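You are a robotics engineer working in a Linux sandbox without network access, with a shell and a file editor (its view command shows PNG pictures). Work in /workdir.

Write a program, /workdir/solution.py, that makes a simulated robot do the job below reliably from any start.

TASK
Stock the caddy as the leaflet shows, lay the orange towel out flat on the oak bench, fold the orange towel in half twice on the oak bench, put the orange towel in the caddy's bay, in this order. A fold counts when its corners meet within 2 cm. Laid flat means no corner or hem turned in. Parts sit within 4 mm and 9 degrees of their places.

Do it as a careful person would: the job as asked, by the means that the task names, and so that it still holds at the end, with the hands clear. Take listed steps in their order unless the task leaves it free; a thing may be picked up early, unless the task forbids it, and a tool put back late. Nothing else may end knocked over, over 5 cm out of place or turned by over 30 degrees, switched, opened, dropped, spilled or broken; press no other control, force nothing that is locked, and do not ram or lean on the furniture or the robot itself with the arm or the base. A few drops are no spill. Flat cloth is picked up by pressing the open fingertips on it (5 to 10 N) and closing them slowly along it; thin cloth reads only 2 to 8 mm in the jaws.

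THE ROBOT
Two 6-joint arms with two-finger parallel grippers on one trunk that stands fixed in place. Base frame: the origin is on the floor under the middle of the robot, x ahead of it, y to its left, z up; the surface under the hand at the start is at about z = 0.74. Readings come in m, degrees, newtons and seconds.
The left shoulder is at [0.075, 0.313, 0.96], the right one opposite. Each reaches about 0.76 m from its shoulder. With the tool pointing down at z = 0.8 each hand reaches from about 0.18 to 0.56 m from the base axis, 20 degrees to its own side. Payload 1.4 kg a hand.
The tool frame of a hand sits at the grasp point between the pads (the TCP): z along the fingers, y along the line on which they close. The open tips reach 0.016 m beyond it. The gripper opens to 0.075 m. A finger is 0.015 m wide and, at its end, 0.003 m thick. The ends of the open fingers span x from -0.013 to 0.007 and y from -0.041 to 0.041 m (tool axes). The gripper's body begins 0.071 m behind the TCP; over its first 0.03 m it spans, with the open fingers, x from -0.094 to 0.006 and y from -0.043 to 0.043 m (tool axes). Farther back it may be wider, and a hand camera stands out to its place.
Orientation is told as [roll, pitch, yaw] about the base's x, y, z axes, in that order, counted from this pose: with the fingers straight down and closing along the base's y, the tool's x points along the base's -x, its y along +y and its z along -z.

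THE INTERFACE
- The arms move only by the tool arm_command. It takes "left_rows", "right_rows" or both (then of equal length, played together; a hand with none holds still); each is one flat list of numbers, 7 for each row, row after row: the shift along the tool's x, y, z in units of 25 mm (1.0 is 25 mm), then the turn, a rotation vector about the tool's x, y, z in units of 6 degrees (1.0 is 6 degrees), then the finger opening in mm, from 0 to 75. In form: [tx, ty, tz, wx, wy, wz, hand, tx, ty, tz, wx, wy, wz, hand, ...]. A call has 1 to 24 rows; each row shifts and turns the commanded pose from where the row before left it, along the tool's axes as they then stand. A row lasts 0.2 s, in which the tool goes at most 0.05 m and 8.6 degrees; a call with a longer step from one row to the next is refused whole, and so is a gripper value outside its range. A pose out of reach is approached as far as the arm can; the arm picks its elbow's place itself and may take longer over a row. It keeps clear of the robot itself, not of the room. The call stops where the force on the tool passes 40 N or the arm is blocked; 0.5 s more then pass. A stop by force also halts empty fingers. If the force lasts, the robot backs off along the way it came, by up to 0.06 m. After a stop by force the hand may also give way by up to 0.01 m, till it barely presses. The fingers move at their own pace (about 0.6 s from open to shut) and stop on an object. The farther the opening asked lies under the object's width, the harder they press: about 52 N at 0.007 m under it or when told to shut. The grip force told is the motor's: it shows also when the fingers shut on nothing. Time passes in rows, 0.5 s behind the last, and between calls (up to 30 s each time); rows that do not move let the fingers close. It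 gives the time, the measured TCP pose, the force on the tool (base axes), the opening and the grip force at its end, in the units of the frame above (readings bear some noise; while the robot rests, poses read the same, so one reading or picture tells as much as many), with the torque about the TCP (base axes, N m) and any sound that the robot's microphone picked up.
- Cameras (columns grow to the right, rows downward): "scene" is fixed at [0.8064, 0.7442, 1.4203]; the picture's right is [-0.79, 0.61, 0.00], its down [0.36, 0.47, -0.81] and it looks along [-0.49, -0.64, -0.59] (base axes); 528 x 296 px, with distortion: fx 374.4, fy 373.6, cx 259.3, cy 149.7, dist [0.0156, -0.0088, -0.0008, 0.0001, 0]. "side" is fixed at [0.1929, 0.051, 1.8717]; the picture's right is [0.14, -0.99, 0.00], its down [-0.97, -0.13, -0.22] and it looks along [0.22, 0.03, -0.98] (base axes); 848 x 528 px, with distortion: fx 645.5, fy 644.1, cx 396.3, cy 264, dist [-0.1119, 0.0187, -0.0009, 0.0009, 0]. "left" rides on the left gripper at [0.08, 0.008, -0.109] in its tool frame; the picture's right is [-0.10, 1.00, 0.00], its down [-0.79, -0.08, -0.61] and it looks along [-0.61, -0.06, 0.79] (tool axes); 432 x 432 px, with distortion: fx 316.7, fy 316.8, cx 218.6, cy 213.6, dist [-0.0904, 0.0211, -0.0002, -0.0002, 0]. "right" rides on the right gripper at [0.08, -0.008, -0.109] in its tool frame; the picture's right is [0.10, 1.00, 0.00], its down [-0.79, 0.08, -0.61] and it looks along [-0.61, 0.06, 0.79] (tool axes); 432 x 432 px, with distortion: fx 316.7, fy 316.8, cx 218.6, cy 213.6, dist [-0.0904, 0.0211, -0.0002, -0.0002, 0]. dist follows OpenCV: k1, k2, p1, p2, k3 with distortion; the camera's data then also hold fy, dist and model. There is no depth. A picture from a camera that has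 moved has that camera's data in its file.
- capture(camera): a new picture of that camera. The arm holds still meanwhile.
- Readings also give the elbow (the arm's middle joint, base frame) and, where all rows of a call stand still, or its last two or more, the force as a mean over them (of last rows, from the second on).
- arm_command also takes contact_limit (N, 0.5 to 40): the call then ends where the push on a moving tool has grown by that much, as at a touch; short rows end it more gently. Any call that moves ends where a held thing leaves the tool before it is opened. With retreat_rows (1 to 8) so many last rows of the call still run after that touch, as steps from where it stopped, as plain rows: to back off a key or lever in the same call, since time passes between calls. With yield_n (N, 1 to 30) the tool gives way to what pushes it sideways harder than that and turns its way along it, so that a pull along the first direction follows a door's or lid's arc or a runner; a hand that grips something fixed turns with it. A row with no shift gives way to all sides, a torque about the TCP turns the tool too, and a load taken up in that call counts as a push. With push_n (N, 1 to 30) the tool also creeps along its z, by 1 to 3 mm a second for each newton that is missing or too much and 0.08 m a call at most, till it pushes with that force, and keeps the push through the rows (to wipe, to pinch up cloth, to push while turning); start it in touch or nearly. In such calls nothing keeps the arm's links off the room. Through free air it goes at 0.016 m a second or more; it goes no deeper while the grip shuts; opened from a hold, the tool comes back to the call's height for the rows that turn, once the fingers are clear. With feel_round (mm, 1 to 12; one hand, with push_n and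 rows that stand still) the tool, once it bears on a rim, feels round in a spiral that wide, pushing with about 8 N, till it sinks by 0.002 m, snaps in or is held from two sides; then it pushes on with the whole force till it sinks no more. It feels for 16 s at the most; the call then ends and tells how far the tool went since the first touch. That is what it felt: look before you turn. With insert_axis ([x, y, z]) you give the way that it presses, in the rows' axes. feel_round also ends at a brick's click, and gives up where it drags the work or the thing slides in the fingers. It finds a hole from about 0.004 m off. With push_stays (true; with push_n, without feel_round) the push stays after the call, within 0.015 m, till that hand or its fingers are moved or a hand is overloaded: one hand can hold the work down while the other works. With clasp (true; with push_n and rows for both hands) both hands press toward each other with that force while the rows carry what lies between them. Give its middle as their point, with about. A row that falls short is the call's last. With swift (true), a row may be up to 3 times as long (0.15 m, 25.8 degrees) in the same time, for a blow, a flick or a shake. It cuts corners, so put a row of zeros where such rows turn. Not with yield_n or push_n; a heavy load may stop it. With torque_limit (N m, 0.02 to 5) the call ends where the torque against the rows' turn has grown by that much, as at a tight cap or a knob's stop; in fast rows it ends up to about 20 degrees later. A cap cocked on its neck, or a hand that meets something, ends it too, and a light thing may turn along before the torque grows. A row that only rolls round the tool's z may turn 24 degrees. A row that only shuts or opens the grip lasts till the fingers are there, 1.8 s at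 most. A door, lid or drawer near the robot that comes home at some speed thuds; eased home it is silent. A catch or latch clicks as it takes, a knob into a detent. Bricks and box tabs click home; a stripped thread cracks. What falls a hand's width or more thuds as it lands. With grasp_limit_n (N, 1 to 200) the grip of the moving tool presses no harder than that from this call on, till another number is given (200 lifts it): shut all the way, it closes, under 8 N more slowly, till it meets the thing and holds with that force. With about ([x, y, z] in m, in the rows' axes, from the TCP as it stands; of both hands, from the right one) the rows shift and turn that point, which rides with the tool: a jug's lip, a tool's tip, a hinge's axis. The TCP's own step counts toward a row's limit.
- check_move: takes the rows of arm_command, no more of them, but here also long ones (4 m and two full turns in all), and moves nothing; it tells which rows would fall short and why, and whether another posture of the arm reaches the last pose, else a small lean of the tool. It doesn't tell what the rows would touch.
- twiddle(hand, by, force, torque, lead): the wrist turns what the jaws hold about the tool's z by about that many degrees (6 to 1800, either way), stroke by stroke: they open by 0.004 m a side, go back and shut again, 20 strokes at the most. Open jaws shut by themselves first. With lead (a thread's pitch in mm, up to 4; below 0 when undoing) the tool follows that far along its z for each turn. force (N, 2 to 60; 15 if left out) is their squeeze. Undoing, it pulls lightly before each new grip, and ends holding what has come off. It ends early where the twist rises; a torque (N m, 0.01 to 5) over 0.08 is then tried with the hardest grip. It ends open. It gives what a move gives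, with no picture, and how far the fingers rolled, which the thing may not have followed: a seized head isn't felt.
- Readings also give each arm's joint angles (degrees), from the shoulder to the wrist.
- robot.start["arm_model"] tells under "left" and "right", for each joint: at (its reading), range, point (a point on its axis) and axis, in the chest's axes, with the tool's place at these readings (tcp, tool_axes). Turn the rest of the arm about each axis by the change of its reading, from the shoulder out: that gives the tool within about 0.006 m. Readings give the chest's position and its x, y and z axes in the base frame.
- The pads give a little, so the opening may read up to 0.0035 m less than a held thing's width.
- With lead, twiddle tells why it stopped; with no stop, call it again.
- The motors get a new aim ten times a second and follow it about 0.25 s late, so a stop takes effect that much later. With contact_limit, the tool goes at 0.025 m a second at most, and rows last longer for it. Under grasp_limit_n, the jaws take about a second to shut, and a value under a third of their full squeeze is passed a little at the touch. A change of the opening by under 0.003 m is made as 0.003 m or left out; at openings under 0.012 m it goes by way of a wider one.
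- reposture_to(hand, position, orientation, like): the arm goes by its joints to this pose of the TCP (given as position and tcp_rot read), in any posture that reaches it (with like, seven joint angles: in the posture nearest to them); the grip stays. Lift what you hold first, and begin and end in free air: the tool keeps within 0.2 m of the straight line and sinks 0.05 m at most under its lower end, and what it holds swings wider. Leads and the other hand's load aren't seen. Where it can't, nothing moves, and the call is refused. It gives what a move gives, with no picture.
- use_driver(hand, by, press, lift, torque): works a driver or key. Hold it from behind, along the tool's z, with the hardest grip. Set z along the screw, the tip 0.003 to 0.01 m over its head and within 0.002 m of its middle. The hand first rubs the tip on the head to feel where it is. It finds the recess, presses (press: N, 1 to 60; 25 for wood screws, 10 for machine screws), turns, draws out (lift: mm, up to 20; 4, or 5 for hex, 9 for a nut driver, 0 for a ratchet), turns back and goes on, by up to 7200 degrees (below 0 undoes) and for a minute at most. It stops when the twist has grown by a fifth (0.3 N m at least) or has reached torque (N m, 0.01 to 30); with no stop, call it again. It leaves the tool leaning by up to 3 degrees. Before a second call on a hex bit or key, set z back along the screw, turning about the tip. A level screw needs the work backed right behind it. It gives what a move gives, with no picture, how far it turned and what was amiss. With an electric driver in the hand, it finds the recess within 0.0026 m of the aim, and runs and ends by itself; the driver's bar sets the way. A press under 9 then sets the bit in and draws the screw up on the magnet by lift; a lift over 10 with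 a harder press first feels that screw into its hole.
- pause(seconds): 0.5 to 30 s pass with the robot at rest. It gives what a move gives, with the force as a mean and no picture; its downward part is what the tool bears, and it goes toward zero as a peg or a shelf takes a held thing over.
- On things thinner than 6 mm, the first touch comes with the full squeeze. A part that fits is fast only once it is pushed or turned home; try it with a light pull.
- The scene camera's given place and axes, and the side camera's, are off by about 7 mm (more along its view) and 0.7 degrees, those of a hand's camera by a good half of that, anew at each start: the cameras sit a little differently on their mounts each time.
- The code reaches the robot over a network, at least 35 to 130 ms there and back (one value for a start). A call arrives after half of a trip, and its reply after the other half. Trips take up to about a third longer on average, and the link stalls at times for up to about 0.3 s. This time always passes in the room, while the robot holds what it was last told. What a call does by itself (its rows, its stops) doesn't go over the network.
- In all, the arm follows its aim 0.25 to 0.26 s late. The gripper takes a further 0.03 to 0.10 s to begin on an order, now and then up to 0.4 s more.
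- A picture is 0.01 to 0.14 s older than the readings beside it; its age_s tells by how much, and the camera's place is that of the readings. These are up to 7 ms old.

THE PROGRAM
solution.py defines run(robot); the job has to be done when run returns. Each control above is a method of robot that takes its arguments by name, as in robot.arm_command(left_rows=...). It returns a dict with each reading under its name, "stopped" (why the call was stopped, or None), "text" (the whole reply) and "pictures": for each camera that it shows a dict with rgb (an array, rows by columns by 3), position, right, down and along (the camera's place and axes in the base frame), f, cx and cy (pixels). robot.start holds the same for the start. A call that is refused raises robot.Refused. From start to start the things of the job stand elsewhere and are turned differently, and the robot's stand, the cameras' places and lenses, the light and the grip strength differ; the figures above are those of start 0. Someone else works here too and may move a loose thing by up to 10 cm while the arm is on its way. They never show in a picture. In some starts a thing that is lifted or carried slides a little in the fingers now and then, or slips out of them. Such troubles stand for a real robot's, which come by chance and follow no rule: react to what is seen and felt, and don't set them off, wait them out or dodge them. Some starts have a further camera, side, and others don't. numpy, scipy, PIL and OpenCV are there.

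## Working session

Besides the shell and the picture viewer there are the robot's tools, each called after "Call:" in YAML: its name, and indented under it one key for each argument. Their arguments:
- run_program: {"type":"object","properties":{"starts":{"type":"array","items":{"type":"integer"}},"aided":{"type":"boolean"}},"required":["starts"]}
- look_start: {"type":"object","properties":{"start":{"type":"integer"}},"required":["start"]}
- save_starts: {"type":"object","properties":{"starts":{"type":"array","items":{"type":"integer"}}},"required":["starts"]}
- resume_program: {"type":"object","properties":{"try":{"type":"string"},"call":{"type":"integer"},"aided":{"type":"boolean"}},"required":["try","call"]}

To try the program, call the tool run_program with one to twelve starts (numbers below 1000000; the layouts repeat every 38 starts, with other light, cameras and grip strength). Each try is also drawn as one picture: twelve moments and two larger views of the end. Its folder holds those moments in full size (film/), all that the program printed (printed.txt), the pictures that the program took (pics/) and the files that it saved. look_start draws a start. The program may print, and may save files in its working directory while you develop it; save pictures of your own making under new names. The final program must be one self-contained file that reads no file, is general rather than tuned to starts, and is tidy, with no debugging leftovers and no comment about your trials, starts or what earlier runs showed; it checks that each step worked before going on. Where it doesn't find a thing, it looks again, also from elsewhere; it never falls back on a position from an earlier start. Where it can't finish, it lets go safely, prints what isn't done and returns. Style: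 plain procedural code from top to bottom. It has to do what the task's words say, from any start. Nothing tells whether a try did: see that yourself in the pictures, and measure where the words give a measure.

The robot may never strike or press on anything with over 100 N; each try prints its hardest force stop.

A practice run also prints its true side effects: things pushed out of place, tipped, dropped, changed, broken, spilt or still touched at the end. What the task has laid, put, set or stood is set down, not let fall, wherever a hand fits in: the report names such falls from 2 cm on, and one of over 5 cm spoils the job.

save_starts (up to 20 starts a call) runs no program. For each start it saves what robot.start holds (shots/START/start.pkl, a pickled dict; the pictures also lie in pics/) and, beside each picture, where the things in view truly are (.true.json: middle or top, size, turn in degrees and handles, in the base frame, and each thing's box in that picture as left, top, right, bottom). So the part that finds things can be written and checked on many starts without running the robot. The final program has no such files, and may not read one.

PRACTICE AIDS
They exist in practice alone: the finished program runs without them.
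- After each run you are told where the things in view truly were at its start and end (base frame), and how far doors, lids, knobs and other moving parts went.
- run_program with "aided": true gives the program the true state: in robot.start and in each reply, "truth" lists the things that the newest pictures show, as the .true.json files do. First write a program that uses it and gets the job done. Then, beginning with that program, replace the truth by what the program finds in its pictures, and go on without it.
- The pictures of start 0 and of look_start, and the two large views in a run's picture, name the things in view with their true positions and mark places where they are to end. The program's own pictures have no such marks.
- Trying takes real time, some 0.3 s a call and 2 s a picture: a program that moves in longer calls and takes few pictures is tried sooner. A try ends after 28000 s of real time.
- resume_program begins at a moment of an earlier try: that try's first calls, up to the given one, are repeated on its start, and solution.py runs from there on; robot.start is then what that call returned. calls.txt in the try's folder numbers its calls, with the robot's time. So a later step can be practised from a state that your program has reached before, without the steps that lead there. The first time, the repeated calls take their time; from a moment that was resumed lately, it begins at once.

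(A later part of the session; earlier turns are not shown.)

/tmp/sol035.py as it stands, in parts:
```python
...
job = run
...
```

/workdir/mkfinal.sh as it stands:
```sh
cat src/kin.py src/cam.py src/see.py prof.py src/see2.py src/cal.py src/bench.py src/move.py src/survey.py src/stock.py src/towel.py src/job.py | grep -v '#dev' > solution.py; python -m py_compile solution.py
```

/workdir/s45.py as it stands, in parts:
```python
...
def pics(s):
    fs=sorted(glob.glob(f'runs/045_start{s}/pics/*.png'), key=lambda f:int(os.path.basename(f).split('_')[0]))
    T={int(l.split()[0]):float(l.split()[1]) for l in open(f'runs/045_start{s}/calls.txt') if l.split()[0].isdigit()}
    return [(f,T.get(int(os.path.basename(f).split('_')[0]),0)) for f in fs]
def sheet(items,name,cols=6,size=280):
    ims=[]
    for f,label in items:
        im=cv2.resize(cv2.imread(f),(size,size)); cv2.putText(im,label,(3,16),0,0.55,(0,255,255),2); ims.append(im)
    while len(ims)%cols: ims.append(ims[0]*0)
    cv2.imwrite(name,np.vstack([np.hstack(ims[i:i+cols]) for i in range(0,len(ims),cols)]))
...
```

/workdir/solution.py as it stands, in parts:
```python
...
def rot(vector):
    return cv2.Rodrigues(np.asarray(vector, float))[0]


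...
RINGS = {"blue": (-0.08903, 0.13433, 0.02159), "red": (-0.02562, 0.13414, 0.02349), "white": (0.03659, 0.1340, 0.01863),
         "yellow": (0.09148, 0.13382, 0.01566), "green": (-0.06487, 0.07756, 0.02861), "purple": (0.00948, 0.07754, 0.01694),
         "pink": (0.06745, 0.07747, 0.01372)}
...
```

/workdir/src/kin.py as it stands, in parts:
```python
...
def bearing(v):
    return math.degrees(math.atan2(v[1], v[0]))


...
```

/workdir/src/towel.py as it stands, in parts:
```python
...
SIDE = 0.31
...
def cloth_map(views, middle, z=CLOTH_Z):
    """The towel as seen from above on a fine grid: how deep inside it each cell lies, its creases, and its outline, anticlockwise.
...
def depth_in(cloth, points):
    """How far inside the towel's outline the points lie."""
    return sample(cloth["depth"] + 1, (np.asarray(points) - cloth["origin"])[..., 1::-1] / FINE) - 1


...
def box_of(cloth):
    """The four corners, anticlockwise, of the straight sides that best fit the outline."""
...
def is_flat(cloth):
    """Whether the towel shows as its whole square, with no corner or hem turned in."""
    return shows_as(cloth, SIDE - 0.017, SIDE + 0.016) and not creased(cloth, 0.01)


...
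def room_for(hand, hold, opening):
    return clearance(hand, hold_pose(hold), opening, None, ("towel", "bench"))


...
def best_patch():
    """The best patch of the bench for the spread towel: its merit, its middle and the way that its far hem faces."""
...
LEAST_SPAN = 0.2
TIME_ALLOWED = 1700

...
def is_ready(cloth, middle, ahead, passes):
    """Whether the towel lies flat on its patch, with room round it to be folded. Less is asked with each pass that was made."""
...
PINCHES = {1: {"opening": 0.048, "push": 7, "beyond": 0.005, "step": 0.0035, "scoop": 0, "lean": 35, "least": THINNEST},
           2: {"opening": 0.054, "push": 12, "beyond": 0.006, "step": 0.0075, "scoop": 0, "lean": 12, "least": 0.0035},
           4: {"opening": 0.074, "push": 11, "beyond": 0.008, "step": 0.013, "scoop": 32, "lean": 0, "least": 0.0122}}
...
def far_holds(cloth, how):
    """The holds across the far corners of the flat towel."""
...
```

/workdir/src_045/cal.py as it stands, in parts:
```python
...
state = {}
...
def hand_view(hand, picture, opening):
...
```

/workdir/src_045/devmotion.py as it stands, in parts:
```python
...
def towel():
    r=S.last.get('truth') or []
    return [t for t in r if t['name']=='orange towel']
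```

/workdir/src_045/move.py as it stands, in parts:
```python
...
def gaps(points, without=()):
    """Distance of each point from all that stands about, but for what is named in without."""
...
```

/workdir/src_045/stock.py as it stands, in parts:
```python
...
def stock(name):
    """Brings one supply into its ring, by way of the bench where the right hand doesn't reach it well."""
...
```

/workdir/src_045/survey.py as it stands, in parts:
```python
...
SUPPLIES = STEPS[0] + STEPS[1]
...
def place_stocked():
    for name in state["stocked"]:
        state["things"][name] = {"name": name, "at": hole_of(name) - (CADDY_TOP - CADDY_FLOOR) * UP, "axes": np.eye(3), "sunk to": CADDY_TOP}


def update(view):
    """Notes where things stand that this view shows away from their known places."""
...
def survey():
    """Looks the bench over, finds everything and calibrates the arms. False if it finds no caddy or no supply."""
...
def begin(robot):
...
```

View /workdir/s45a.png

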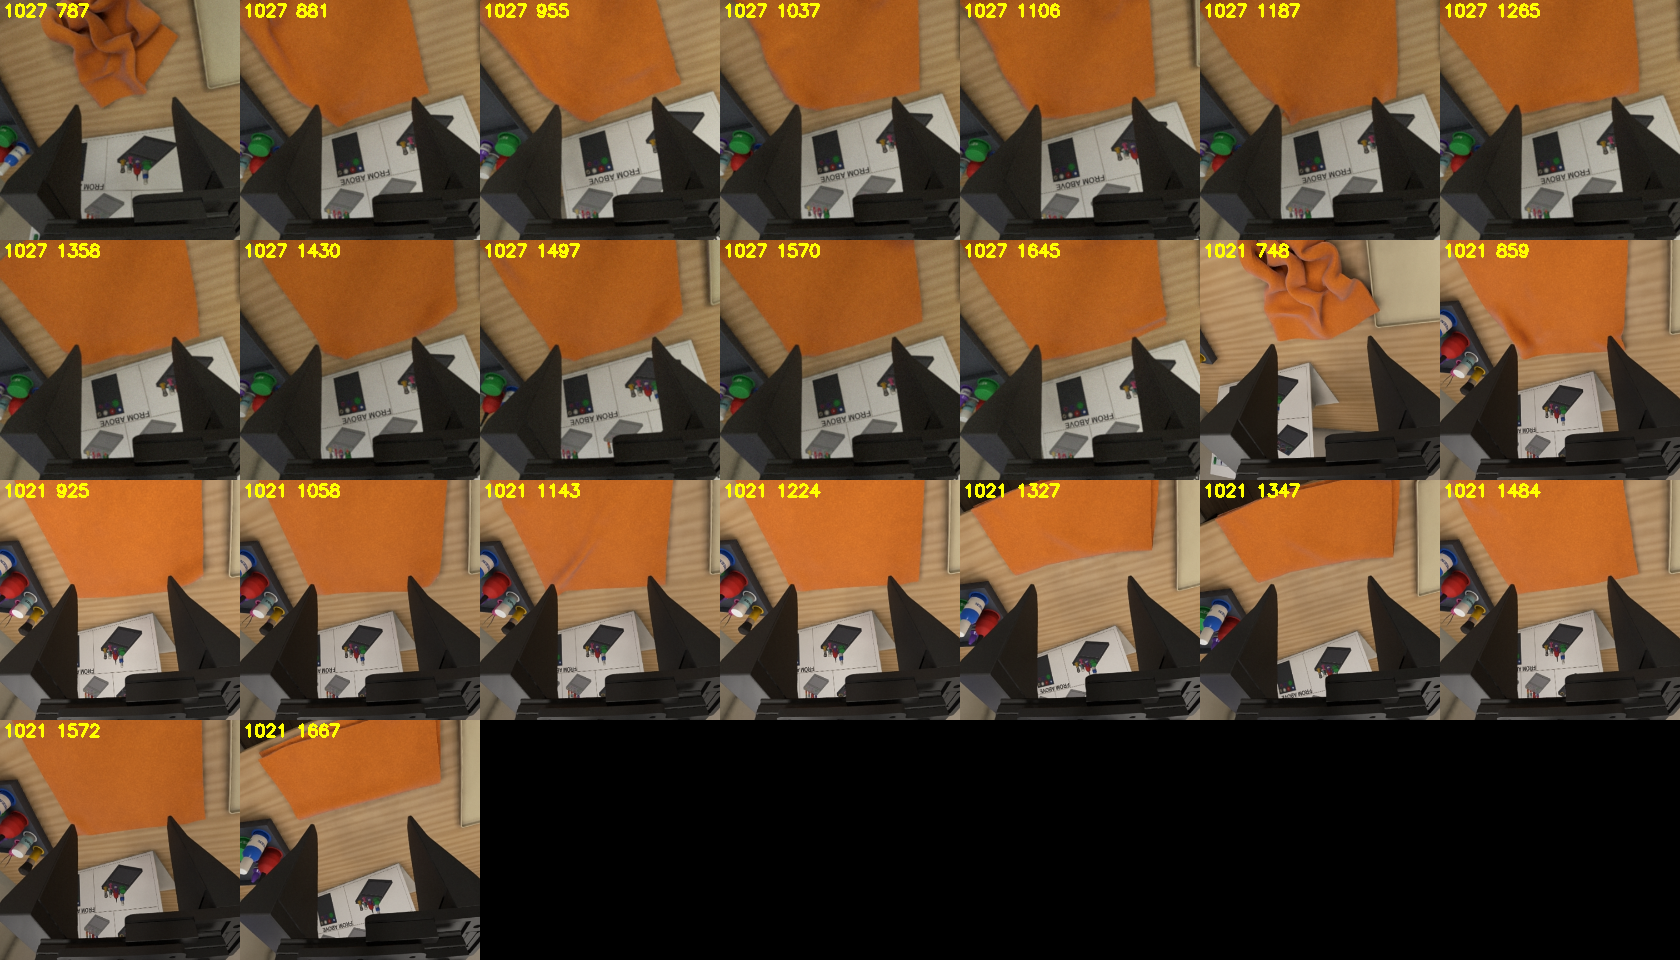

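View /workdir/s45b.png

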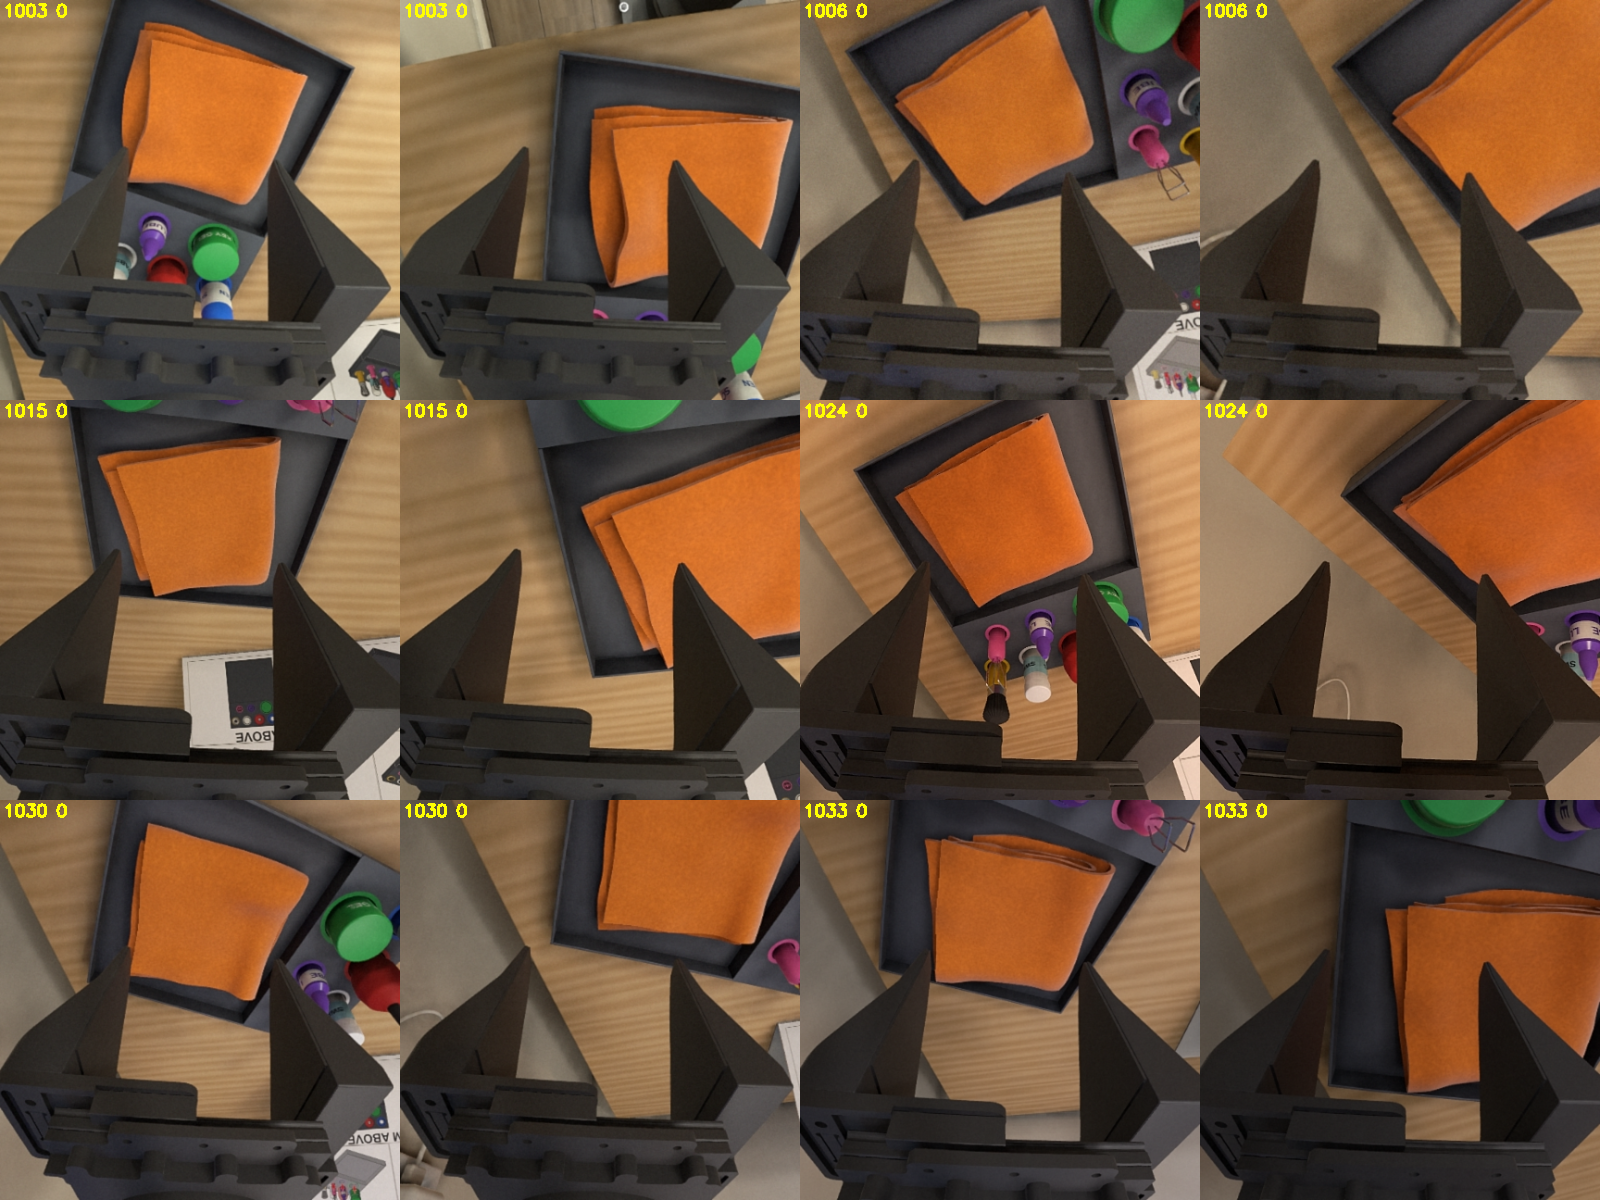

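```bash
cd /workdir; cat src/survey.py | sed -n 1,202p; sed -n '/^def hand_view/,/^def /p' src/*.py | head -40; cat runs/045_start1027/pics/002_left.json | head -c 700
```

```text
# ---------------------------------------------------------------- finding things

STEPS = [("yellow", "white", "red", "blue"), ("pink", "purple", "green")]
SUPPLIES = STEPS[0] + STEPS[1]
# Places (x, y to the hand's own side, z, yaw to that side, tilt) from which the two hands look over the bench.
OUTLOOKS = [(0.27, 0.34, 0.98, 5, 0), (0.43, 0.33, 0.98, 0, 10), (0.42, 0.16, 0.97, -15, 10), (0.27, 0.17, 0.99, -25, -5)]
MORE_OUTLOOKS = [(0.25, 0.42, 0.98, 30, 0), (0.4, 0.44, 0.98, 15, 15), (0.33, 0.25, 0.98, -60, -10), (0.33, 0.3, 0.98, 60, -10)]


def hole_of(name, caddy=None):
    caddy = caddy or state["things"]["caddy"]
    return caddy["at"] + caddy["axes"] @ [RINGS[name][0], RINGS[name][1], 0]


def level_at(point):
    """The height of what a thing stands on there."""
    for name, half, level in (("tray", TRAY_HALF, TRAY_FLOOR), ("caddy", CADDY_HALF, CADDY_FLOOR)):
        thing = state["things"].get(name)
        if thing and (np.abs((point - thing["at"]) @ thing["axes"])[:2] < half).all():
            return level
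    return BENCH_Z if "tray" in state["things"] else TRAY_FLOOR


def is_ring(view, thing):
    """Whether what looks like this supply is only its ring on the caddy."""
    if "caddy" not in state["things"]:
        return False
    spots = on_level(view, project(view, thing["at"] + UP * np.array([[0.02], [0.04], [0.06]])), CADDY_TOP)
    return np.linalg.norm(spots - hole_of(thing["name"]), axis=1).min() < 0.035


def spot(view, name, slack=0.3, anywhere=True):
    """The caddy or a standing supply as this view shows it: where it was known to be, else anywhere."""
    others = [thing for thing in state["things"].values() if thing["name"] in PROFILES]
    known, seen = state["things"].get(name), None
    if known and name == "caddy":
        seen = fit_thing(view, known, freedom(0.01, 0.003 * slack, slack, 3), others, (9, 6, 3, 2.5, 2))
        seen = seen if seen and seen["match"] > 0.55 and len(seen["edges"][0]) >= 40 else None
    elif known:
        seen = fit_thing(view, known, freedom(0.01, 0.002 * slack, slack, 0), others)
        seen = seen if seen and seen["match"] > 0.5 and seen["whole"] > 0.2 and fill_of(view, seen) > 0.25 else None
    if seen or not anywhere:
        return seen
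    if name == "caddy":
        return find_caddy(view, others, slack)
    seen = find_standing(view, name, level_at(known["at"]) if known else TRAY_FLOOR, others, slack)
    if seen and abs(level_at(seen["at"]) - seen["at"][2]) > 0.0015 and slack < 1:
        seen = find_standing(view, name, level_at(seen["at"]), others, slack)
    return seen if seen and not is_ring(view, seen) and abs(seen["at"][1]) < 0.6 else None


def upright(seen):
    """The thing as it must truly stand: level, on what is under it."""
    name = seen["name"]
    return {"name": name, "at": np.array([*seen["at"][:2], CADDY_TOP if name == "caddy" else level_at(seen["at"])]),
            "axes": rot(UP * math.radians(bearing(seen["axes"][:, 0]))) if name == "caddy" else np.eye(3)}


def record(view, seen, within=0.005):
    """Keeps a sighting for the calibration. A thing seen away from its known place has been moved."""
    known = state["things"].get(seen["name"])
    if known is None or np.linalg.norm((known["at"] - seen["at"])[:2]) > within or abs(wrap(bearing(known["axes"][:, 0]) - bearing(seen["axes"][:, 0]))) > 300 * within:
        known = state["things"][seen["name"]] = upright(seen)
    state["sightings"].append({"view": {key: view[key] for key in ("hand", "joints", "K")} if "light" not in view else view["light"], "thing": known, "edges": seen["edges"]})
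    view["light"] = state["sightings"][-1]["view"]
    place_stocked()


def place_stocked():
    for name in state["stocked"]:
        state["things"][name] = {"name": name, "at": hole_of(name) - (CADDY_TOP - CADDY_FLOOR) * UP, "axes": np.eye(3), "sunk to": CADDY_TOP}


def update(view):
    """Notes where things stand that this view shows away from their known places."""
    for name in ("caddy",) + SUPPLIES:
        known = state["things"].get(name)
        if name in state["stocked"] or any(held and held["name"] == name for held in state["held"].values()):
            continue
        seen = spot(view, name)
        if not seen or seen["match"] < 0.62 or seen["whole"] < 0.3:
            continue
        if known is None or np.linalg.norm((seen["at"] - known["at"])[:2]) > max(0.012, 0.12 * np.linalg.norm(seen["at"] - view["t"]) ** 2):
            log('UPDATE', name, truth_of(seen), known and np.round(known['at'], 3))  #dev
            record(view, seen)


def look_over(outlooks):
    """Both hands look from these places, together."""
    pictures = []
    for x, y, z, yaw, tilt in outlooks:
        goals = {hand: read_joints(hand, np.array([x, side * y, z]), tool_axes(side * yaw, tilt)) for hand, side in (("left", 1), ("right", -1))}
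        count = max(len(by_joints(hand, joints_now(hand), goal, 0.04)) for hand, goal in goals.items())
        command({hand: list(np.linspace(joints_now(hand), goal, count + 1)[1:]) for hand, goal in goals.items()})
        pictures += [look(hand) for hand in goals]
    return pictures


def first_sightings(views):
    """Finds each thing where most of the views agree that it is, before the arms are calibrated."""
    state["sightings"] = []
    for name in ("caddy",) + SUPPLIES:
        state["things"].pop(name, None)
        found = [(view, seen) for view in views for seen in [spot(view, name, state["slack"])] if seen]
        groups = [[(view, seen) for view, seen in found if np.linalg.norm((seen["at"] - middle["at"])[:2]) < 0.015 * state["slack"]] for _, middle in found]
        for view, seen in max(groups, key=lambda group: sum(seen["whole"] for _, seen in group), default=[]):
            record(view, seen, 1.0)
    calibrate()
    for view in views:
        place_view(view)


def survey():
    """Looks the bench over, finds everything and calibrates the arms. False if it finds no caddy or no supply."""
    views = look_over(OUTLOOKS)
    for hand in OTHER:
        state["gains"][hand] = oak_gains([view["rgb"] for view in views if view["hand"] == hand])
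    for view in views:
        balance(view, state["gains"][view["hand"]])
    for outlook in [None] + MORE_OUTLOOKS:
        views += look_over([outlook]) if outlook else []
        for hand in OTHER:
            tips = find_fingertips([view for view in views if view["hand"] == hand])
            if tips is not None:
                state["tips"][hand] = tips
        calibrate()
        for view in views:
            place_view(view)
        first_sightings(views)
        if len(state["tips"]) == 2 and "caddy" in state["things"] and sum(name in state["things"] for name in SUPPLIES) >= 5:
            break
    if "caddy" not in state["things"] or not any(name in state["things"] for name in SUPPLIES):
        return False
    note_fixtures(views)
    state["slack"], state["berth"] = 1.5, 0.045
    park("right")
    middle = np.median([state["things"][name]["at"] for name in SUPPLIES if name in state["things"]], axis=0) + 0.04 * UP
    views += [look_at("left", middle, *way) for way in ((-70, 0, 0.33), (0, 0, 0.3), (70, 0, 0.33), (0, 30, 0.36))]
    park("left")
    rings = np.mean([hole_of(name) for name in SUPPLIES], axis=0)
    views += [look_at("right", rings, *way) for way in ((-65, 0, 0.25), (0, 35, 0.27), (65, 0, 0.25), (0, 0, 0.24))]
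    park("right")
    views = [view for view in views if view]
    for hand in OTHER:
        tips = find_fingertips([view for view in views if view["hand"] == hand])
        state["tips"][hand] = state["tips"][hand] if tips is None else tips
    first_sightings(views)
    note_fixtures(views)
    state["sightings"] = []
    for name in SUPPLIES:
        if name in state["things"]:
            state["things"][name] = upright(state["things"][name])
    for view in views:
        for name in ("caddy",) + SUPPLIES:
            seen = spot(view, name, 0.5, False)
            if seen:
                record(view, seen, 0.015)
    calibrate()
    for view in views:
        place_view(view)
    note_fixtures(views)
    state["berth"] = 0.025
    return True


def note_fixtures(views):
    """Finds the leaflet, the tray, the bench's front edge and the heap of the towel."""
    supplies = [state["things"][name]["at"] for name in SUPPLIES if name in state["things"]]
    for name, thing in (("leaflet", find_leaflet(views)), ("tray", find_tray(views, np.median(supplies, axis=0)))):
        if thing:
            state["things"][name] = dict(thing, name=name)
    state["front"] = find_front_edge(views)
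    state["left end"] = find_left_end(views, state["front"])
    note_heap(views)


def towel_mask(views):
    orange = ndimage.binary_opening(share_of(views, "orange", MAP_POINTS + 0.003 * UP)[0] > 0.4, iterations=2)
    labels, count = ndimage.label(ndimage.binary_closing(orange, iterations=2))
    return ndimage.binary_fill_holes(labels == 1 + np.argmax(np.bincount(labels.ravel())[1:])) if count else None


def note_heap(views):
    mask = towel_mask(views)
    if mask is not None:
        (x, y), size, turn = cv2.minAreaRect((MAP_POINTS[mask][:, :2] * 1000).astype(np.float32))
        state["things"]["towel"] = {"name": "towel", "at": np.array([x / 1000, y / 1000, BENCH_Z]), "axes": rot(UP * math.radians(turn)),
                                    "half": np.array(size) / 2000, "top": BENCH_Z + 0.055}


def begin(robot):
    state.clear()
    state.update(robot=robot, reply=robot.start, things={}, sightings=[], tips={}, mount={}, slack=4.0, berth=0.06,
                 unknowns={hand: np.zeros(UNKNOWNS) for hand in OTHER}, gains={hand: np.ones(3) for hand in OTHER},
                 way={hand: np.zeros(6) for hand in OTHER}, loose={hand: np.zeros(6) for hand in OTHER}, touches={hand: [] for hand in OTHER},
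                 stocked=[], refused={hand: [] for hand in OTHER}, grip={hand: 75.0 for hand in OTHER}, held={hand: None for hand in OTHER})
    state["aim"] = {hand: read_pose(hand) for hand in OTHER}
    for hand, (p, R) in state["aim"].items():
        camera = view_of(robot.start["pictures"][hand])
        state["mount"][hand] = (camera["t"] - p) @ R, R.T @ camera["R"]
def hand_view(hand, picture, opening):
    view = view_of(picture)
    place, axes = state["mount"][hand]
    R = view["R"] @ axes.T
    view.update(hand=hand, joints=joints_for(hand, view["t"] - R @ place, R), opening=opening)
    balance(view, state["gains"][hand])
    place_view(view)
    return view


def find_fingertips(views):
{"position": [0.1869, 0.3426, 1.089], "right": [0.0102, 0.9999, 0.0098], "down": [0.7892, -0.0141, 0.6141], "along": [0.6142, 0.0015, -0.7891], "f": 316.7, "cx": 218.6, "cy": 213.6, "fy": 316.8, "dist": [-0.0904, 0.0211, -0.0002, -0.0002, 0], "model": "radial", "age_s": 0.106}
```

Call:
save_starts:
  starts: [1027,1021,1009,1018]

```text
shots/1027: start.pkl, pics/000_scene.true.json, pics/000_right.true.json, pics/000_left.true.json, pics/000_side.true.json
shots/1021: start.pkl, pics/000_scene.true.json, pics/000_right.true.json, pics/000_left.true.json, pics/000_side.true.json
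shots/1009: start.pkl, pics/000_scene.true.json, pics/000_right.true.json, pics/000_left.true.json, pics/000_side.true.json
shots/1018: start.pkl, pics/000_scene.true.json, pics/000_right.true.json, pics/000_left.true.json, pics/000_side.true.json
```

```bash
cd /workdir; cat > rp45.py <<'EOF'
import sys,os,pickle,json,glob
from s45 import pics,sheet
exec(''.join(open(f).read() for f in 'src/kin.py src/cam.py src/see.py prof.py src/see2.py src/cal.py src/bench.py src/move.py src/survey.py src/stock.py src/towel.py src/job.py'.split()))
np.set_printoptions(suppress=True,legacy='1.25',linewidth=250)
S=int(sys.argv[1]); V=[0]
def log(*a):
    if V[0] and a[0] in('shape','creases','room','patch'): print('    ',*a)
truth_of=lambda *a:''; snap=mark=keep=lambda *a:0; extra=lambda:''
class R: start=pickle.load(open(f'shots/{S}/start.pkl','rb'))
P=[p for p in pics(S) if not os.path.basename(p[0]).startswith('000')]
def load(f):
    hand='left' if 'left' in f else 'right'
    d=json.load(open(f[:-3]+'json')); d['rgb']=cv2.imread(f)[...,::-1].copy()
    return hand_view(hand,d,0.075)
Q=list(P)
def look(hand):
    i=next(i for i,p in enumerate(Q) if hand in p[0]); return load(Q.pop(i)[0])
command=travel=park=lambda *a,**k:None
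begin(R)
if os.path.exists(f'st45_{S}.pkl'): state.update(pickle.load(open(f'st45_{S}.pkl','rb')))
else:
    print(survey()); pickle.dump({k:v for k,v in state.items() if k not in('robot','reply')},open(f'st45_{S}.pkl','wb'))
print({n:t['at'].round(3) for n,t in state['things'].items()},state['front'])
state['stocked']=list(SUPPLIES); place_stocked()
if S!=1027: state['things'].pop('tray')
merit,middle,ahead=best_patch(); print('patch',merit,middle,bearing(ahead))
n=0
for i in range(len(P)-3):
    if (P[i][1]>690 or P[i][1]==0) and [('left' in P[i+k][0]) for k in range(4)]==[True,True,False,False] and int(os.path.basename(P[i+3][0]).split('_')[0])-int(os.path.basename(P[i][0]).split('_')[0])<10:
        c=cloth_map([load(p[0]) for p in P[i:i+4]],middle)
        if not c or c['area']<0.8*SIDE**2: print(P[i][1],'area',c and round(c['area']/SIDE**2,2)); continue
        box=box_of(c); sides=np.linalg.norm(box-np.roll(box,1,0),axis=1)
        room=gaps(c['outline'],('bench','towel','leaflet')).min()
        print(P[i][1],'area %.3f'%(c['area']/SIDE**2),'sides',(sides*1000).round(),'blunt',(depth_in(c,box)*1000).round(),'crease',int((c['creases']&(c['depth']>.01)).sum()),'flat',bool(is_flat(c)),'off',((c['middle']-middle)[:2]*1000).round(),'room %.3f'%room,
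              'holds',[round(1000*room_for(h,v,.048)) for h,v in far_holds(c,PINCHES[1]).items()],'ready',bool(is_ready(c,middle,ahead,n)),flush=True); n+=1
EOF
sleep 3; ls shots | grep 10; (timeout 150 python rp45.py 1027 > o1027.txt 2>&1 & timeout 150 python rp45.py 1021 > o1021.txt 2>&1; wait); cat o1027.txt o1021.txt
```

```text
10
1009
1018
1021
1027
True
{'leaflet': array([0.585, 0.03 , 0.74 ]), 'tray': array([0.333, 0.334, 0.74 ]), 'towel': array([0.364, 0.105, 0.74 ]), 'caddy': array([ 0.459, -0.345,  0.768]), 'yellow': array([0.635, 0.314, 0.74 ]), 'white': array([0.37 , 0.302, 0.744]), 'red': array([0.352, 0.373, 0.744]), 'blue': array([0.426, 0.384, 0.744]), 'pink': array([0.305, 0.294, 0.744]), 'purple': array([0.242, 0.287, 0.744]), 'green': array([0.257, 0.361, 0.744])} 0.19200000000000006
patch 5.544004708521598 [0.39  0.028 0.743] 0.0
781.6 area 0.38
879.4 area 0.883 sides [285. 297. 252. 326.] blunt [-6. -8. -8. -5.] crease 49 flat False off [  4. -19.] room 0.070 holds [16, 15] ready False
949.8 area 0.858 sides [285. 288. 261. 309.] blunt [ -7.  -3. -20.   5.] crease 0 flat False off [  2. -25.] room 0.058 holds [19, 28] ready False
1031.2 area 0.912 sides [288. 291. 292. 304.] blunt [  2. -29.  -8.   3.] crease 0 flat False off [-8. 15.] room 0.046 holds [16, 41] ready False
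1099.8 area 0.916 sides [287. 299. 292. 300.] blunt [ -1. -27. -11.   5.] crease 0 flat False off [-8. 15.] room 0.048 holds [15, 35] ready False
1185.8 area 0.979 sides [328. 292. 276. 331.] blunt [-19.   3. -16.  -6.] crease 0 flat False off [7. 3.] room 0.061 holds [-4, 27] ready False
1262.5 area 0.980 sides [322. 279. 306. 315.] blunt [-5.  2. -7. -0.] crease 0 flat False off [-10.  -4.] room 0.069 holds [10, 32] ready False
1355.7 area 0.984 sides [323. 280. 302. 325.] blunt [ -8.  -5. -12.  -5.] crease 4 flat False off [14. -8.] room 0.058 holds [2, 21] ready False
1428.3 area 1.006 sides [319. 324. 300. 298.] blunt [ -2. -24. -20.   0.] crease 0 flat False off [-6. 28.] room 0.027 holds [25, 25] ready False
1495.0 area 0.987 sides [305. 314. 310. 302.] blunt [  1. -26. -22.   3.] crease 0 flat False off [-7. 27.] room 0.039 holds [28, 24] ready False
1566.3 area 1.001 sides [313. 319. 310. 295.] blunt [  2. -20. -10.   4.] crease 0 flat False off [-18.  -3.] room 0.060 holds [30, 29] ready False
1643.4 area 0.970 sides [302. 314. 312. 290.] blunt [ -8. -14. -12.   5.] crease 0 flat False off [-16.   2.] room 0.058 holds [24, 31] ready False
0 area 1.013 sides [321. 316. 295. 315.] blunt [ -8. -21.  -9.  -2.] crease 0 flat False off [18. -4.] room 0.057 holds [-8, 22] ready False
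0 area 0.958 sides [304. 283. 314. 308.] blunt [ -6.   3. -10.  -1.] crease 276 flat False off [-17.  -8.] room 0.058 holds [18, 45] ready False
True
{'leaflet': array([ 0.725, -0.106,  0.74 ]), 'tray': array([0.426, 0.332, 0.74 ]), 'towel': array([0.478, 0.148, 0.74 ]), 'caddy': array([ 0.498, -0.358,  0.768]), 'yellow': array([0.627, 0.286, 0.74 ]), 'white': array([0.461, 0.299, 0.744]), 'red': array([0.446, 0.37 , 0.744]), 'blue': array([0.521, 0.376, 0.744]), 'pink': array([0.396, 0.295, 0.744]), 'purple': array([0.332, 0.291, 0.744]), 'green': array([0.351, 0.365, 0.744])} 0.2600000000000001
patch 6.0 [0.433 0.052 0.743] 0.0
740.4 area 0.41
857.0 area 0.952 sides [334. 306. 255. 314.] blunt [-23.  -4.  -9.  -3.] crease 69 flat False off [  4. -11.] room 0.061 holds [42, 26] ready False
922.7 area 1.020 sides [308. 316. 313. 310.] blunt [  1.  -6. -16.   4.] crease 0 flat False off [7. 6.] room 0.080 holds [75, 23] ready False
1052.1 area 1.038 sides [312. 317. 317. 312.] blunt [ -3.  -2. -16.  -4.] crease 0 flat False off [5. 8.] room 0.082 holds [70, 27] ready False
1135.9 area 0.982 sides [316. 301. 302. 302.] blunt [ 2.  6.  4. -7.] crease 10 flat True off [ -2. -14.] room 0.064 holds [56, 29] ready False
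1222.4 area 1.030 sides [315. 317. 311. 310.] blunt [-7. -4. -4. -6.] crease 0 flat True off [-8.  8.] room 0.082 holds [68, 32] ready True
1322.9 area 0.52
1342.8 area 0.51
1480.8 area 0.986 sides [297. 306. 317. 305.] blunt [-4. -5. -4. -3.] crease 0 flat True off [ -4. -14.] room 0.059 holds [77, 28] ready False
1570.6 area 1.044 sides [316. 319. 312. 313.] blunt [-4. -3. -2. -1.] crease 0 flat True off [-3.  6.] room 0.076 holds [75, 24] ready True
1665.2 area 0.54
0 area 0.29
0 area 0.29
0 area 0.5
```

```bash
cd /workdir; sed -i 's/^TIME_ALLOWED = 1700/TIME_ALLOWED = 6500/' src/towel.py; sh mkfinal.sh; diff runs/045_start1000/solution.py solution.py; python chk.py solution.py | head -2; grep -c '#dev' solution.py
python - <<'EOF'
import numpy as np, solution as s
N='blue red white yellow green purple pink'.split()
D={1000:((472,-315,-90),[(605,-226),(604,-290),(603,-354),(605,-408),(549,-251),(549,-326),(549,-384)]),
1003:((419,-312,-106),[(571,-264),(554,-326),(537,-384),(521,-438),(511,-271),(491,-343),(474,-399)]),
1006:((511,-360,14),[(395,-252),(455,-238),(517,-223),(570,-210),(432,-301),(503,-283),(560,-269)]),
1009:((419,-318,-82),[(538,-211),(547,-275),(555,-336),(564,-390),(486,-243),(497,-317),(505,-375)]),
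1012:((416,-301,-2),[(334,-166),(397,-167),(458,-171),(512,-173),(355,-224),(430,-226),(486,-227)]),
1015:((451,-306,90),[(319,-395),(319,-330),(319,-270),(321,-214),(375,-370),(375,-297),(376,-237)]),
1018:((365,-455,-20),[(326,-301),(386,-321),(445,-344),(497,-363),(330,-361),(401,-387),(455,-407)]),
1021:((497,-355,-10),[(434,-208),(495,-220),(558,-230),(612,-241),(447,-268),(522,-282),(579,-291)]),
1024:((455,-453,-87),[(583,-358),(587,-421),(590,-483),(593,-538),(529,-385),(533,-460),(536,-518)]),
1027:((460,-345,-93),[(598,-263),(594,-327),(590,-390),(588,-442),(540,-284),(536,-358),(534,-417)]),
1030:((535,-339,-27),[(516,-180),(573,-209),(628,-237),(678,-263),(513,-241),None,(631,-301)]),
1033:((446,-377,63),[(289,-395),(316,-338),(346,-285),(372,-235),(351,-399),(383,-332),(411,-281)])}
for k,(c,ps) in D.items():
    R=s.rot(s.UP*np.radians(c[2]))[:2,:2]
    print(k,[None if p is None else round(float(np.linalg.norm(np.array(c[:2])+R@np.array(s.RINGS[n][:2])*1000-p)),1) for n,p in zip(N,ps)])
EOF
sed -n '/^# -* the job/,$p' solution.py
```

```text
2181c2181
< TIME_ALLOWED = 1700
---
> TIME_ALLOWED = 6500
undefined []
unused []
0
1000 [1.3, 2.2, 3.8, 1.7, 1.0, 1.6, 1.6]
1003 [1.8, 1.9, 0.7, 1.8, 0.4, 0.5, 1.2]
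1006 [3.0, 2.4, 3.5, 3.3, 2.8, 1.6, 2.3]
1009 [1.6, 1.6, 1.8, 0.3, 0.8, 0.4, 1.0]
1012 [3.3, 2.1, 2.7, 2.5, 3.0, 2.8, 1.1]
1015 [2.3, 2.7, 2.1, 3.9, 1.8, 1.6, 2.9]
1018 [3.0, 1.1, 2.4, 2.5, 1.2, 1.7, 1.7]
1021 [1.5, 1.6, 1.8, 2.5, 0.8, 2.8, 2.2]
1024 [1.8, 0.9, 0.9, 0.8, 0.8, 1.6, 1.7]
1027 [0.8, 1.4, 2.4, 1.6, 0.9, 1.1, 0.6]
1030 [1.3, 1.2, 0.9, 1.9, 0.8, None, 0.8]
1033 [3.1, 1.5, 3.1, 3.7, 3.6, 2.2, 3.5]
# ---------------------------------------------------------------- the job

TOWEL_STEPS = ["lay the towel flat", "fold the towel twice", "put the towel in the bay"]


def slack():
    """How much is added to the measures that a fold has to meet, once the time is running out."""
    return float(np.interp(time_left(), (0, 0.12, 0.4), (0.012, 0.002, 0)))


def strike(undone):
    print("done after %d s: %s" % (state["reply"]["time"], undone.pop(0)))


def see_caddy():
    """Finds the caddy anew."""
    park("left")
    for turn, tilt in ((0, 10), (45, 10)):
        view = look_at("right", np.mean([hole_of(name) for name in SUPPLIES], axis=0), turn, tilt, 0.3)
        seen = view and spot(view, "caddy")
        if seen:
            record(view, seen, 0.008)
            return True
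    return look_for("caddy")


def see_layers(layers):
    return see_towel(BENCH_Z + layers * PLY / 1.5)


def fold_to_strip(cloth):
    """Folds the flat towel once. Gives it as it is then seen and where its lower corners lie, or None."""
    for misses in range(4):
        under = fold_once(cloth, misses)
        cloth = see_layers(2 if under else 1)
        if under and cloth:
            return cloth, under
        if not cloth or not is_flat(cloth):
            break
    return None


def fold_to_packet(cloth, under):
    """Checks the first fold at both ends, and makes the second. Gives what fold_again gives."""
    for misses in range(4):
        if not cloth or not is_strip(cloth):
            break
        corners = {hand: see_corners(hand, cloth, heading(way), BENCH_Z + 2 * PLY) for hand, way in (("right", -90), ("left", 180))}
        if not all(corners.values()):
            break
        corners = {hand: seen + [under[hand]] * (not misses) for hand, seen in corners.items()}
        if spread(corners["right"]) > 0.021 + slack() or spread(corners["left"]) > 0.022 + slack():
            break
        if lower := fold_again(cloth, corners, misses):
            return lower
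        cloth = see_layers(2)
    return None


def corners_apart(cloth, floor, under=()):
    """How far apart the corners of the twice folded towel show, counting those known to lie under it. The rounded hems add about 3 mm to that."""
    corners = cloth and is_packet(cloth) and see_corners("right", cloth, state["hems"], floor + 4 * PLY)
    return spread(corners + list(under)) if corners else math.inf


def stow_towel(cloth):
    """Puts the folded towel into the bay. Gives how far apart its corners then show, which is endless if it doesn't lie there."""
    for attempt in range(6):
        see_caddy()
        if not attempt and hem_options(cloth)[0][0][0] < 2:
            shove(cloth)
        elif stow(cloth, attempt):
            cloth = see_stowed()
            return corners_apart(cloth, CADDY_FLOOR) if cloth and in_bay(cloth) else math.inf
        cloth = see_layers(4)
        if corners_apart(cloth, BENCH_Z) > 0.022 + slack():
            break
    return math.inf


def do_towel(middle, ahead, undone):
    """Lays the towel flat, folds it and stows it. False if it has to be begun anew."""
    cloth = lay_flat(middle, ahead)
    if not cloth:
        return False
    strike(undone)
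    strip = fold_to_strip(cloth)
    under = strip and fold_to_packet(*strip)
    cloth = under and see_layers(4)
    if not cloth or corners_apart(cloth, BENCH_Z, under) > 0.02 + slack():
        return False
    strike(undone)
    off = stow_towel(cloth)
    if off < math.inf:
        print("the towel lies in the bay, its corners show %.0f mm apart" % (1000 * off))
        undone[:] = ["keep the towel's corners within 2 cm"] if off > 0.0235 else []
    return off < 0.0235 + slack()


def do_job(undone):
    """Does the steps in their order, and strikes each from the list when it is seen to be done."""
    if not survey():
        return
    for name in SUPPLIES:
        if not (stock(name) or not any(holding(hand) for hand in OTHER) and stock(name)):
            return
        strike(undone)
    set_grip(OTHER, 0.075, grasp_limit_n=200)
    see_caddy()
    middle, ahead = make_room()
    for _ in range(20):
        undone[:] = TOWEL_STEPS
        if do_towel(middle, ahead, undone) or not time_left():
            break


def let_go_safely():
    """Sets down what the hands still hold, and takes them away."""
    for hand in OTHER:
        if holding(hand):
            put_aside(hand)
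        if holding(hand) and lower(hand, level_at(foot_now(hand))):
            let_go(hand, UP)
    pinching = [hand for hand in OTHER if not state["held"][hand] and state["grip"][hand] == 0]
    if pinching:
        put_down(pinching)
    for hand in OTHER:
        park(hand)


def return_tray(undone):
    """Slides the tray back if it was moved aside."""
    if "tray home" in state:
        undone.append("slide the tray back")
        see_tray()
        if slide_tray(state["tray home"]):
            undone.pop()
        park("left")


def run(robot):
    undone = ["stock the %s supply" % name for name in SUPPLIES] + TOWEL_STEPS
    begin(robot)
    for part in (lambda: do_job(undone), let_go_safely, lambda: return_tray(undone)):
        try:
            part()
        except Exception as error:
            print("stopped:", repr(error))
    print("not done: " + ", ".join(undone) if undone else "all done")
```

```bash
cd /workdir; python - <<'EOF'
from s45 import *
it=[(f,'1000 %d'%t) for f,t in pics(1000) if 1145<t<1420][:28]
sheet(it,'s45c.png',7,220)
it=[(f,'1024 %d'%t) for f,t in pics(1024) if 300<t<625]; it=it[::max(1,len(it)//21+1)][:21]
it+=[('runs/045_start1024/pics/000_scene.png','')]*(21-len(it))
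b=[(f,'1015 %d'%t) for f,t in pics(1015) if 210<t<465]; it+=b[::max(1,len(b)//21+1)][:21]
sheet(it,'s45d.png',7,200)
EOF
grep -c . runs/045_start1024/calls.txt; grep -v 'arm_command$\|capture$' runs/045_start10*/calls.txt | head
```

```text
1112
```

View /workdir/s45c.png

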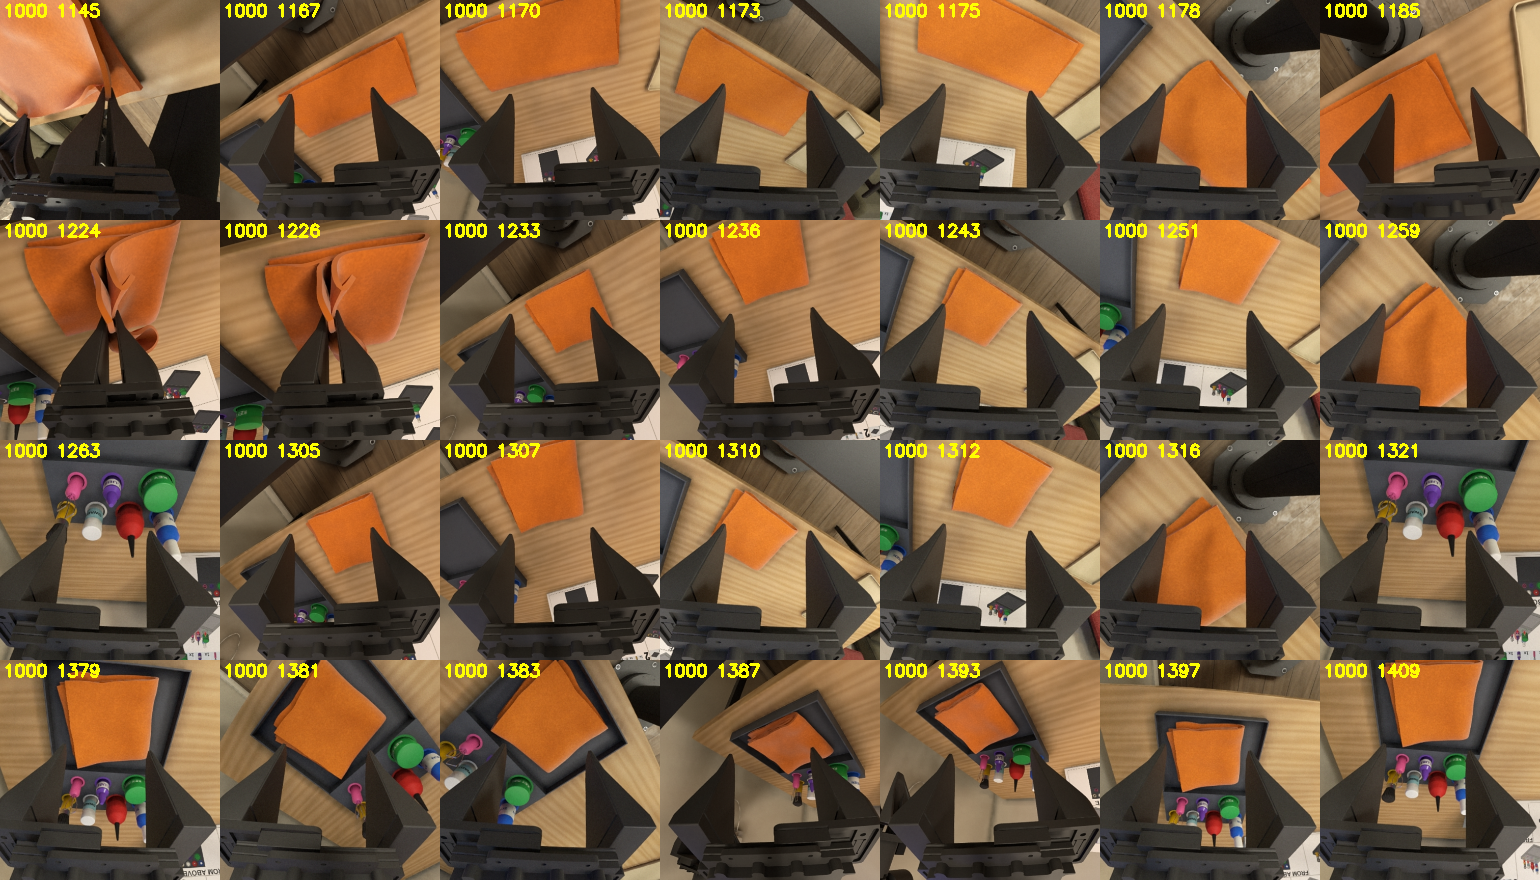

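View /workdir/s45d.png

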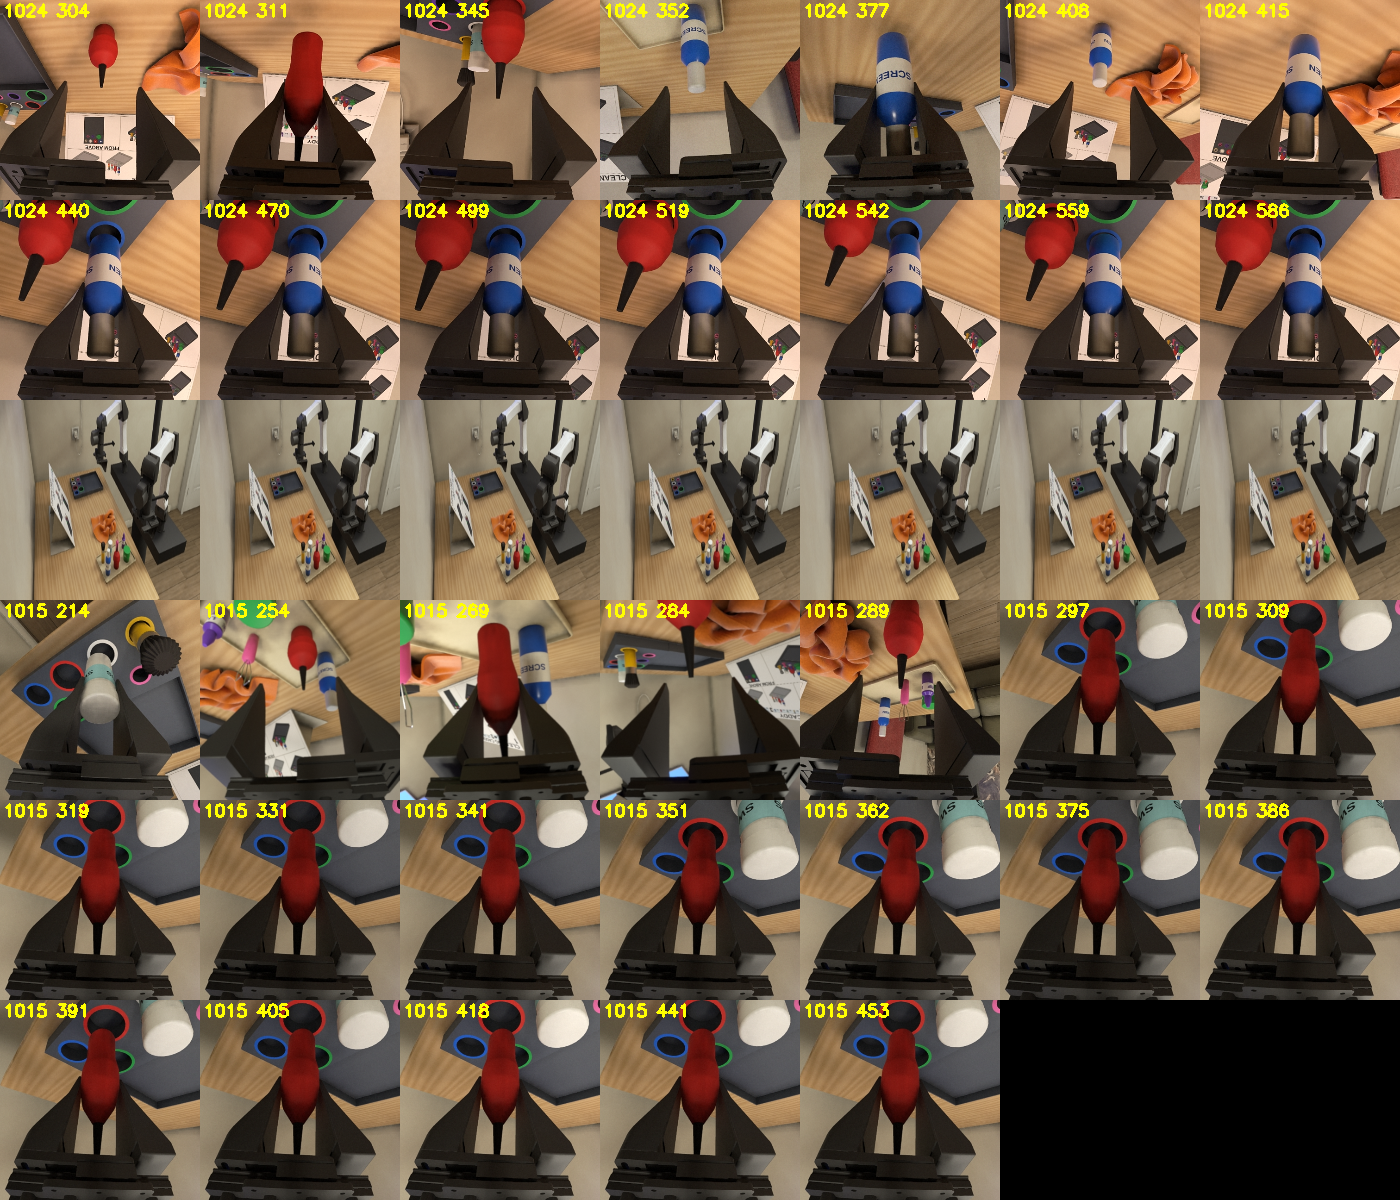

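Call:
save_starts:
  starts: [1000,1012]

```text
shots/1000: start.pkl, pics/000_scene.true.json, pics/000_right.true.json, pics/000_left.true.json, pics/000_side.true.json
shots/1012: start.pkl, pics/000_scene.true.json, pics/000_right.true.json, pics/000_left.true.json, pics/000_side.true.json
```

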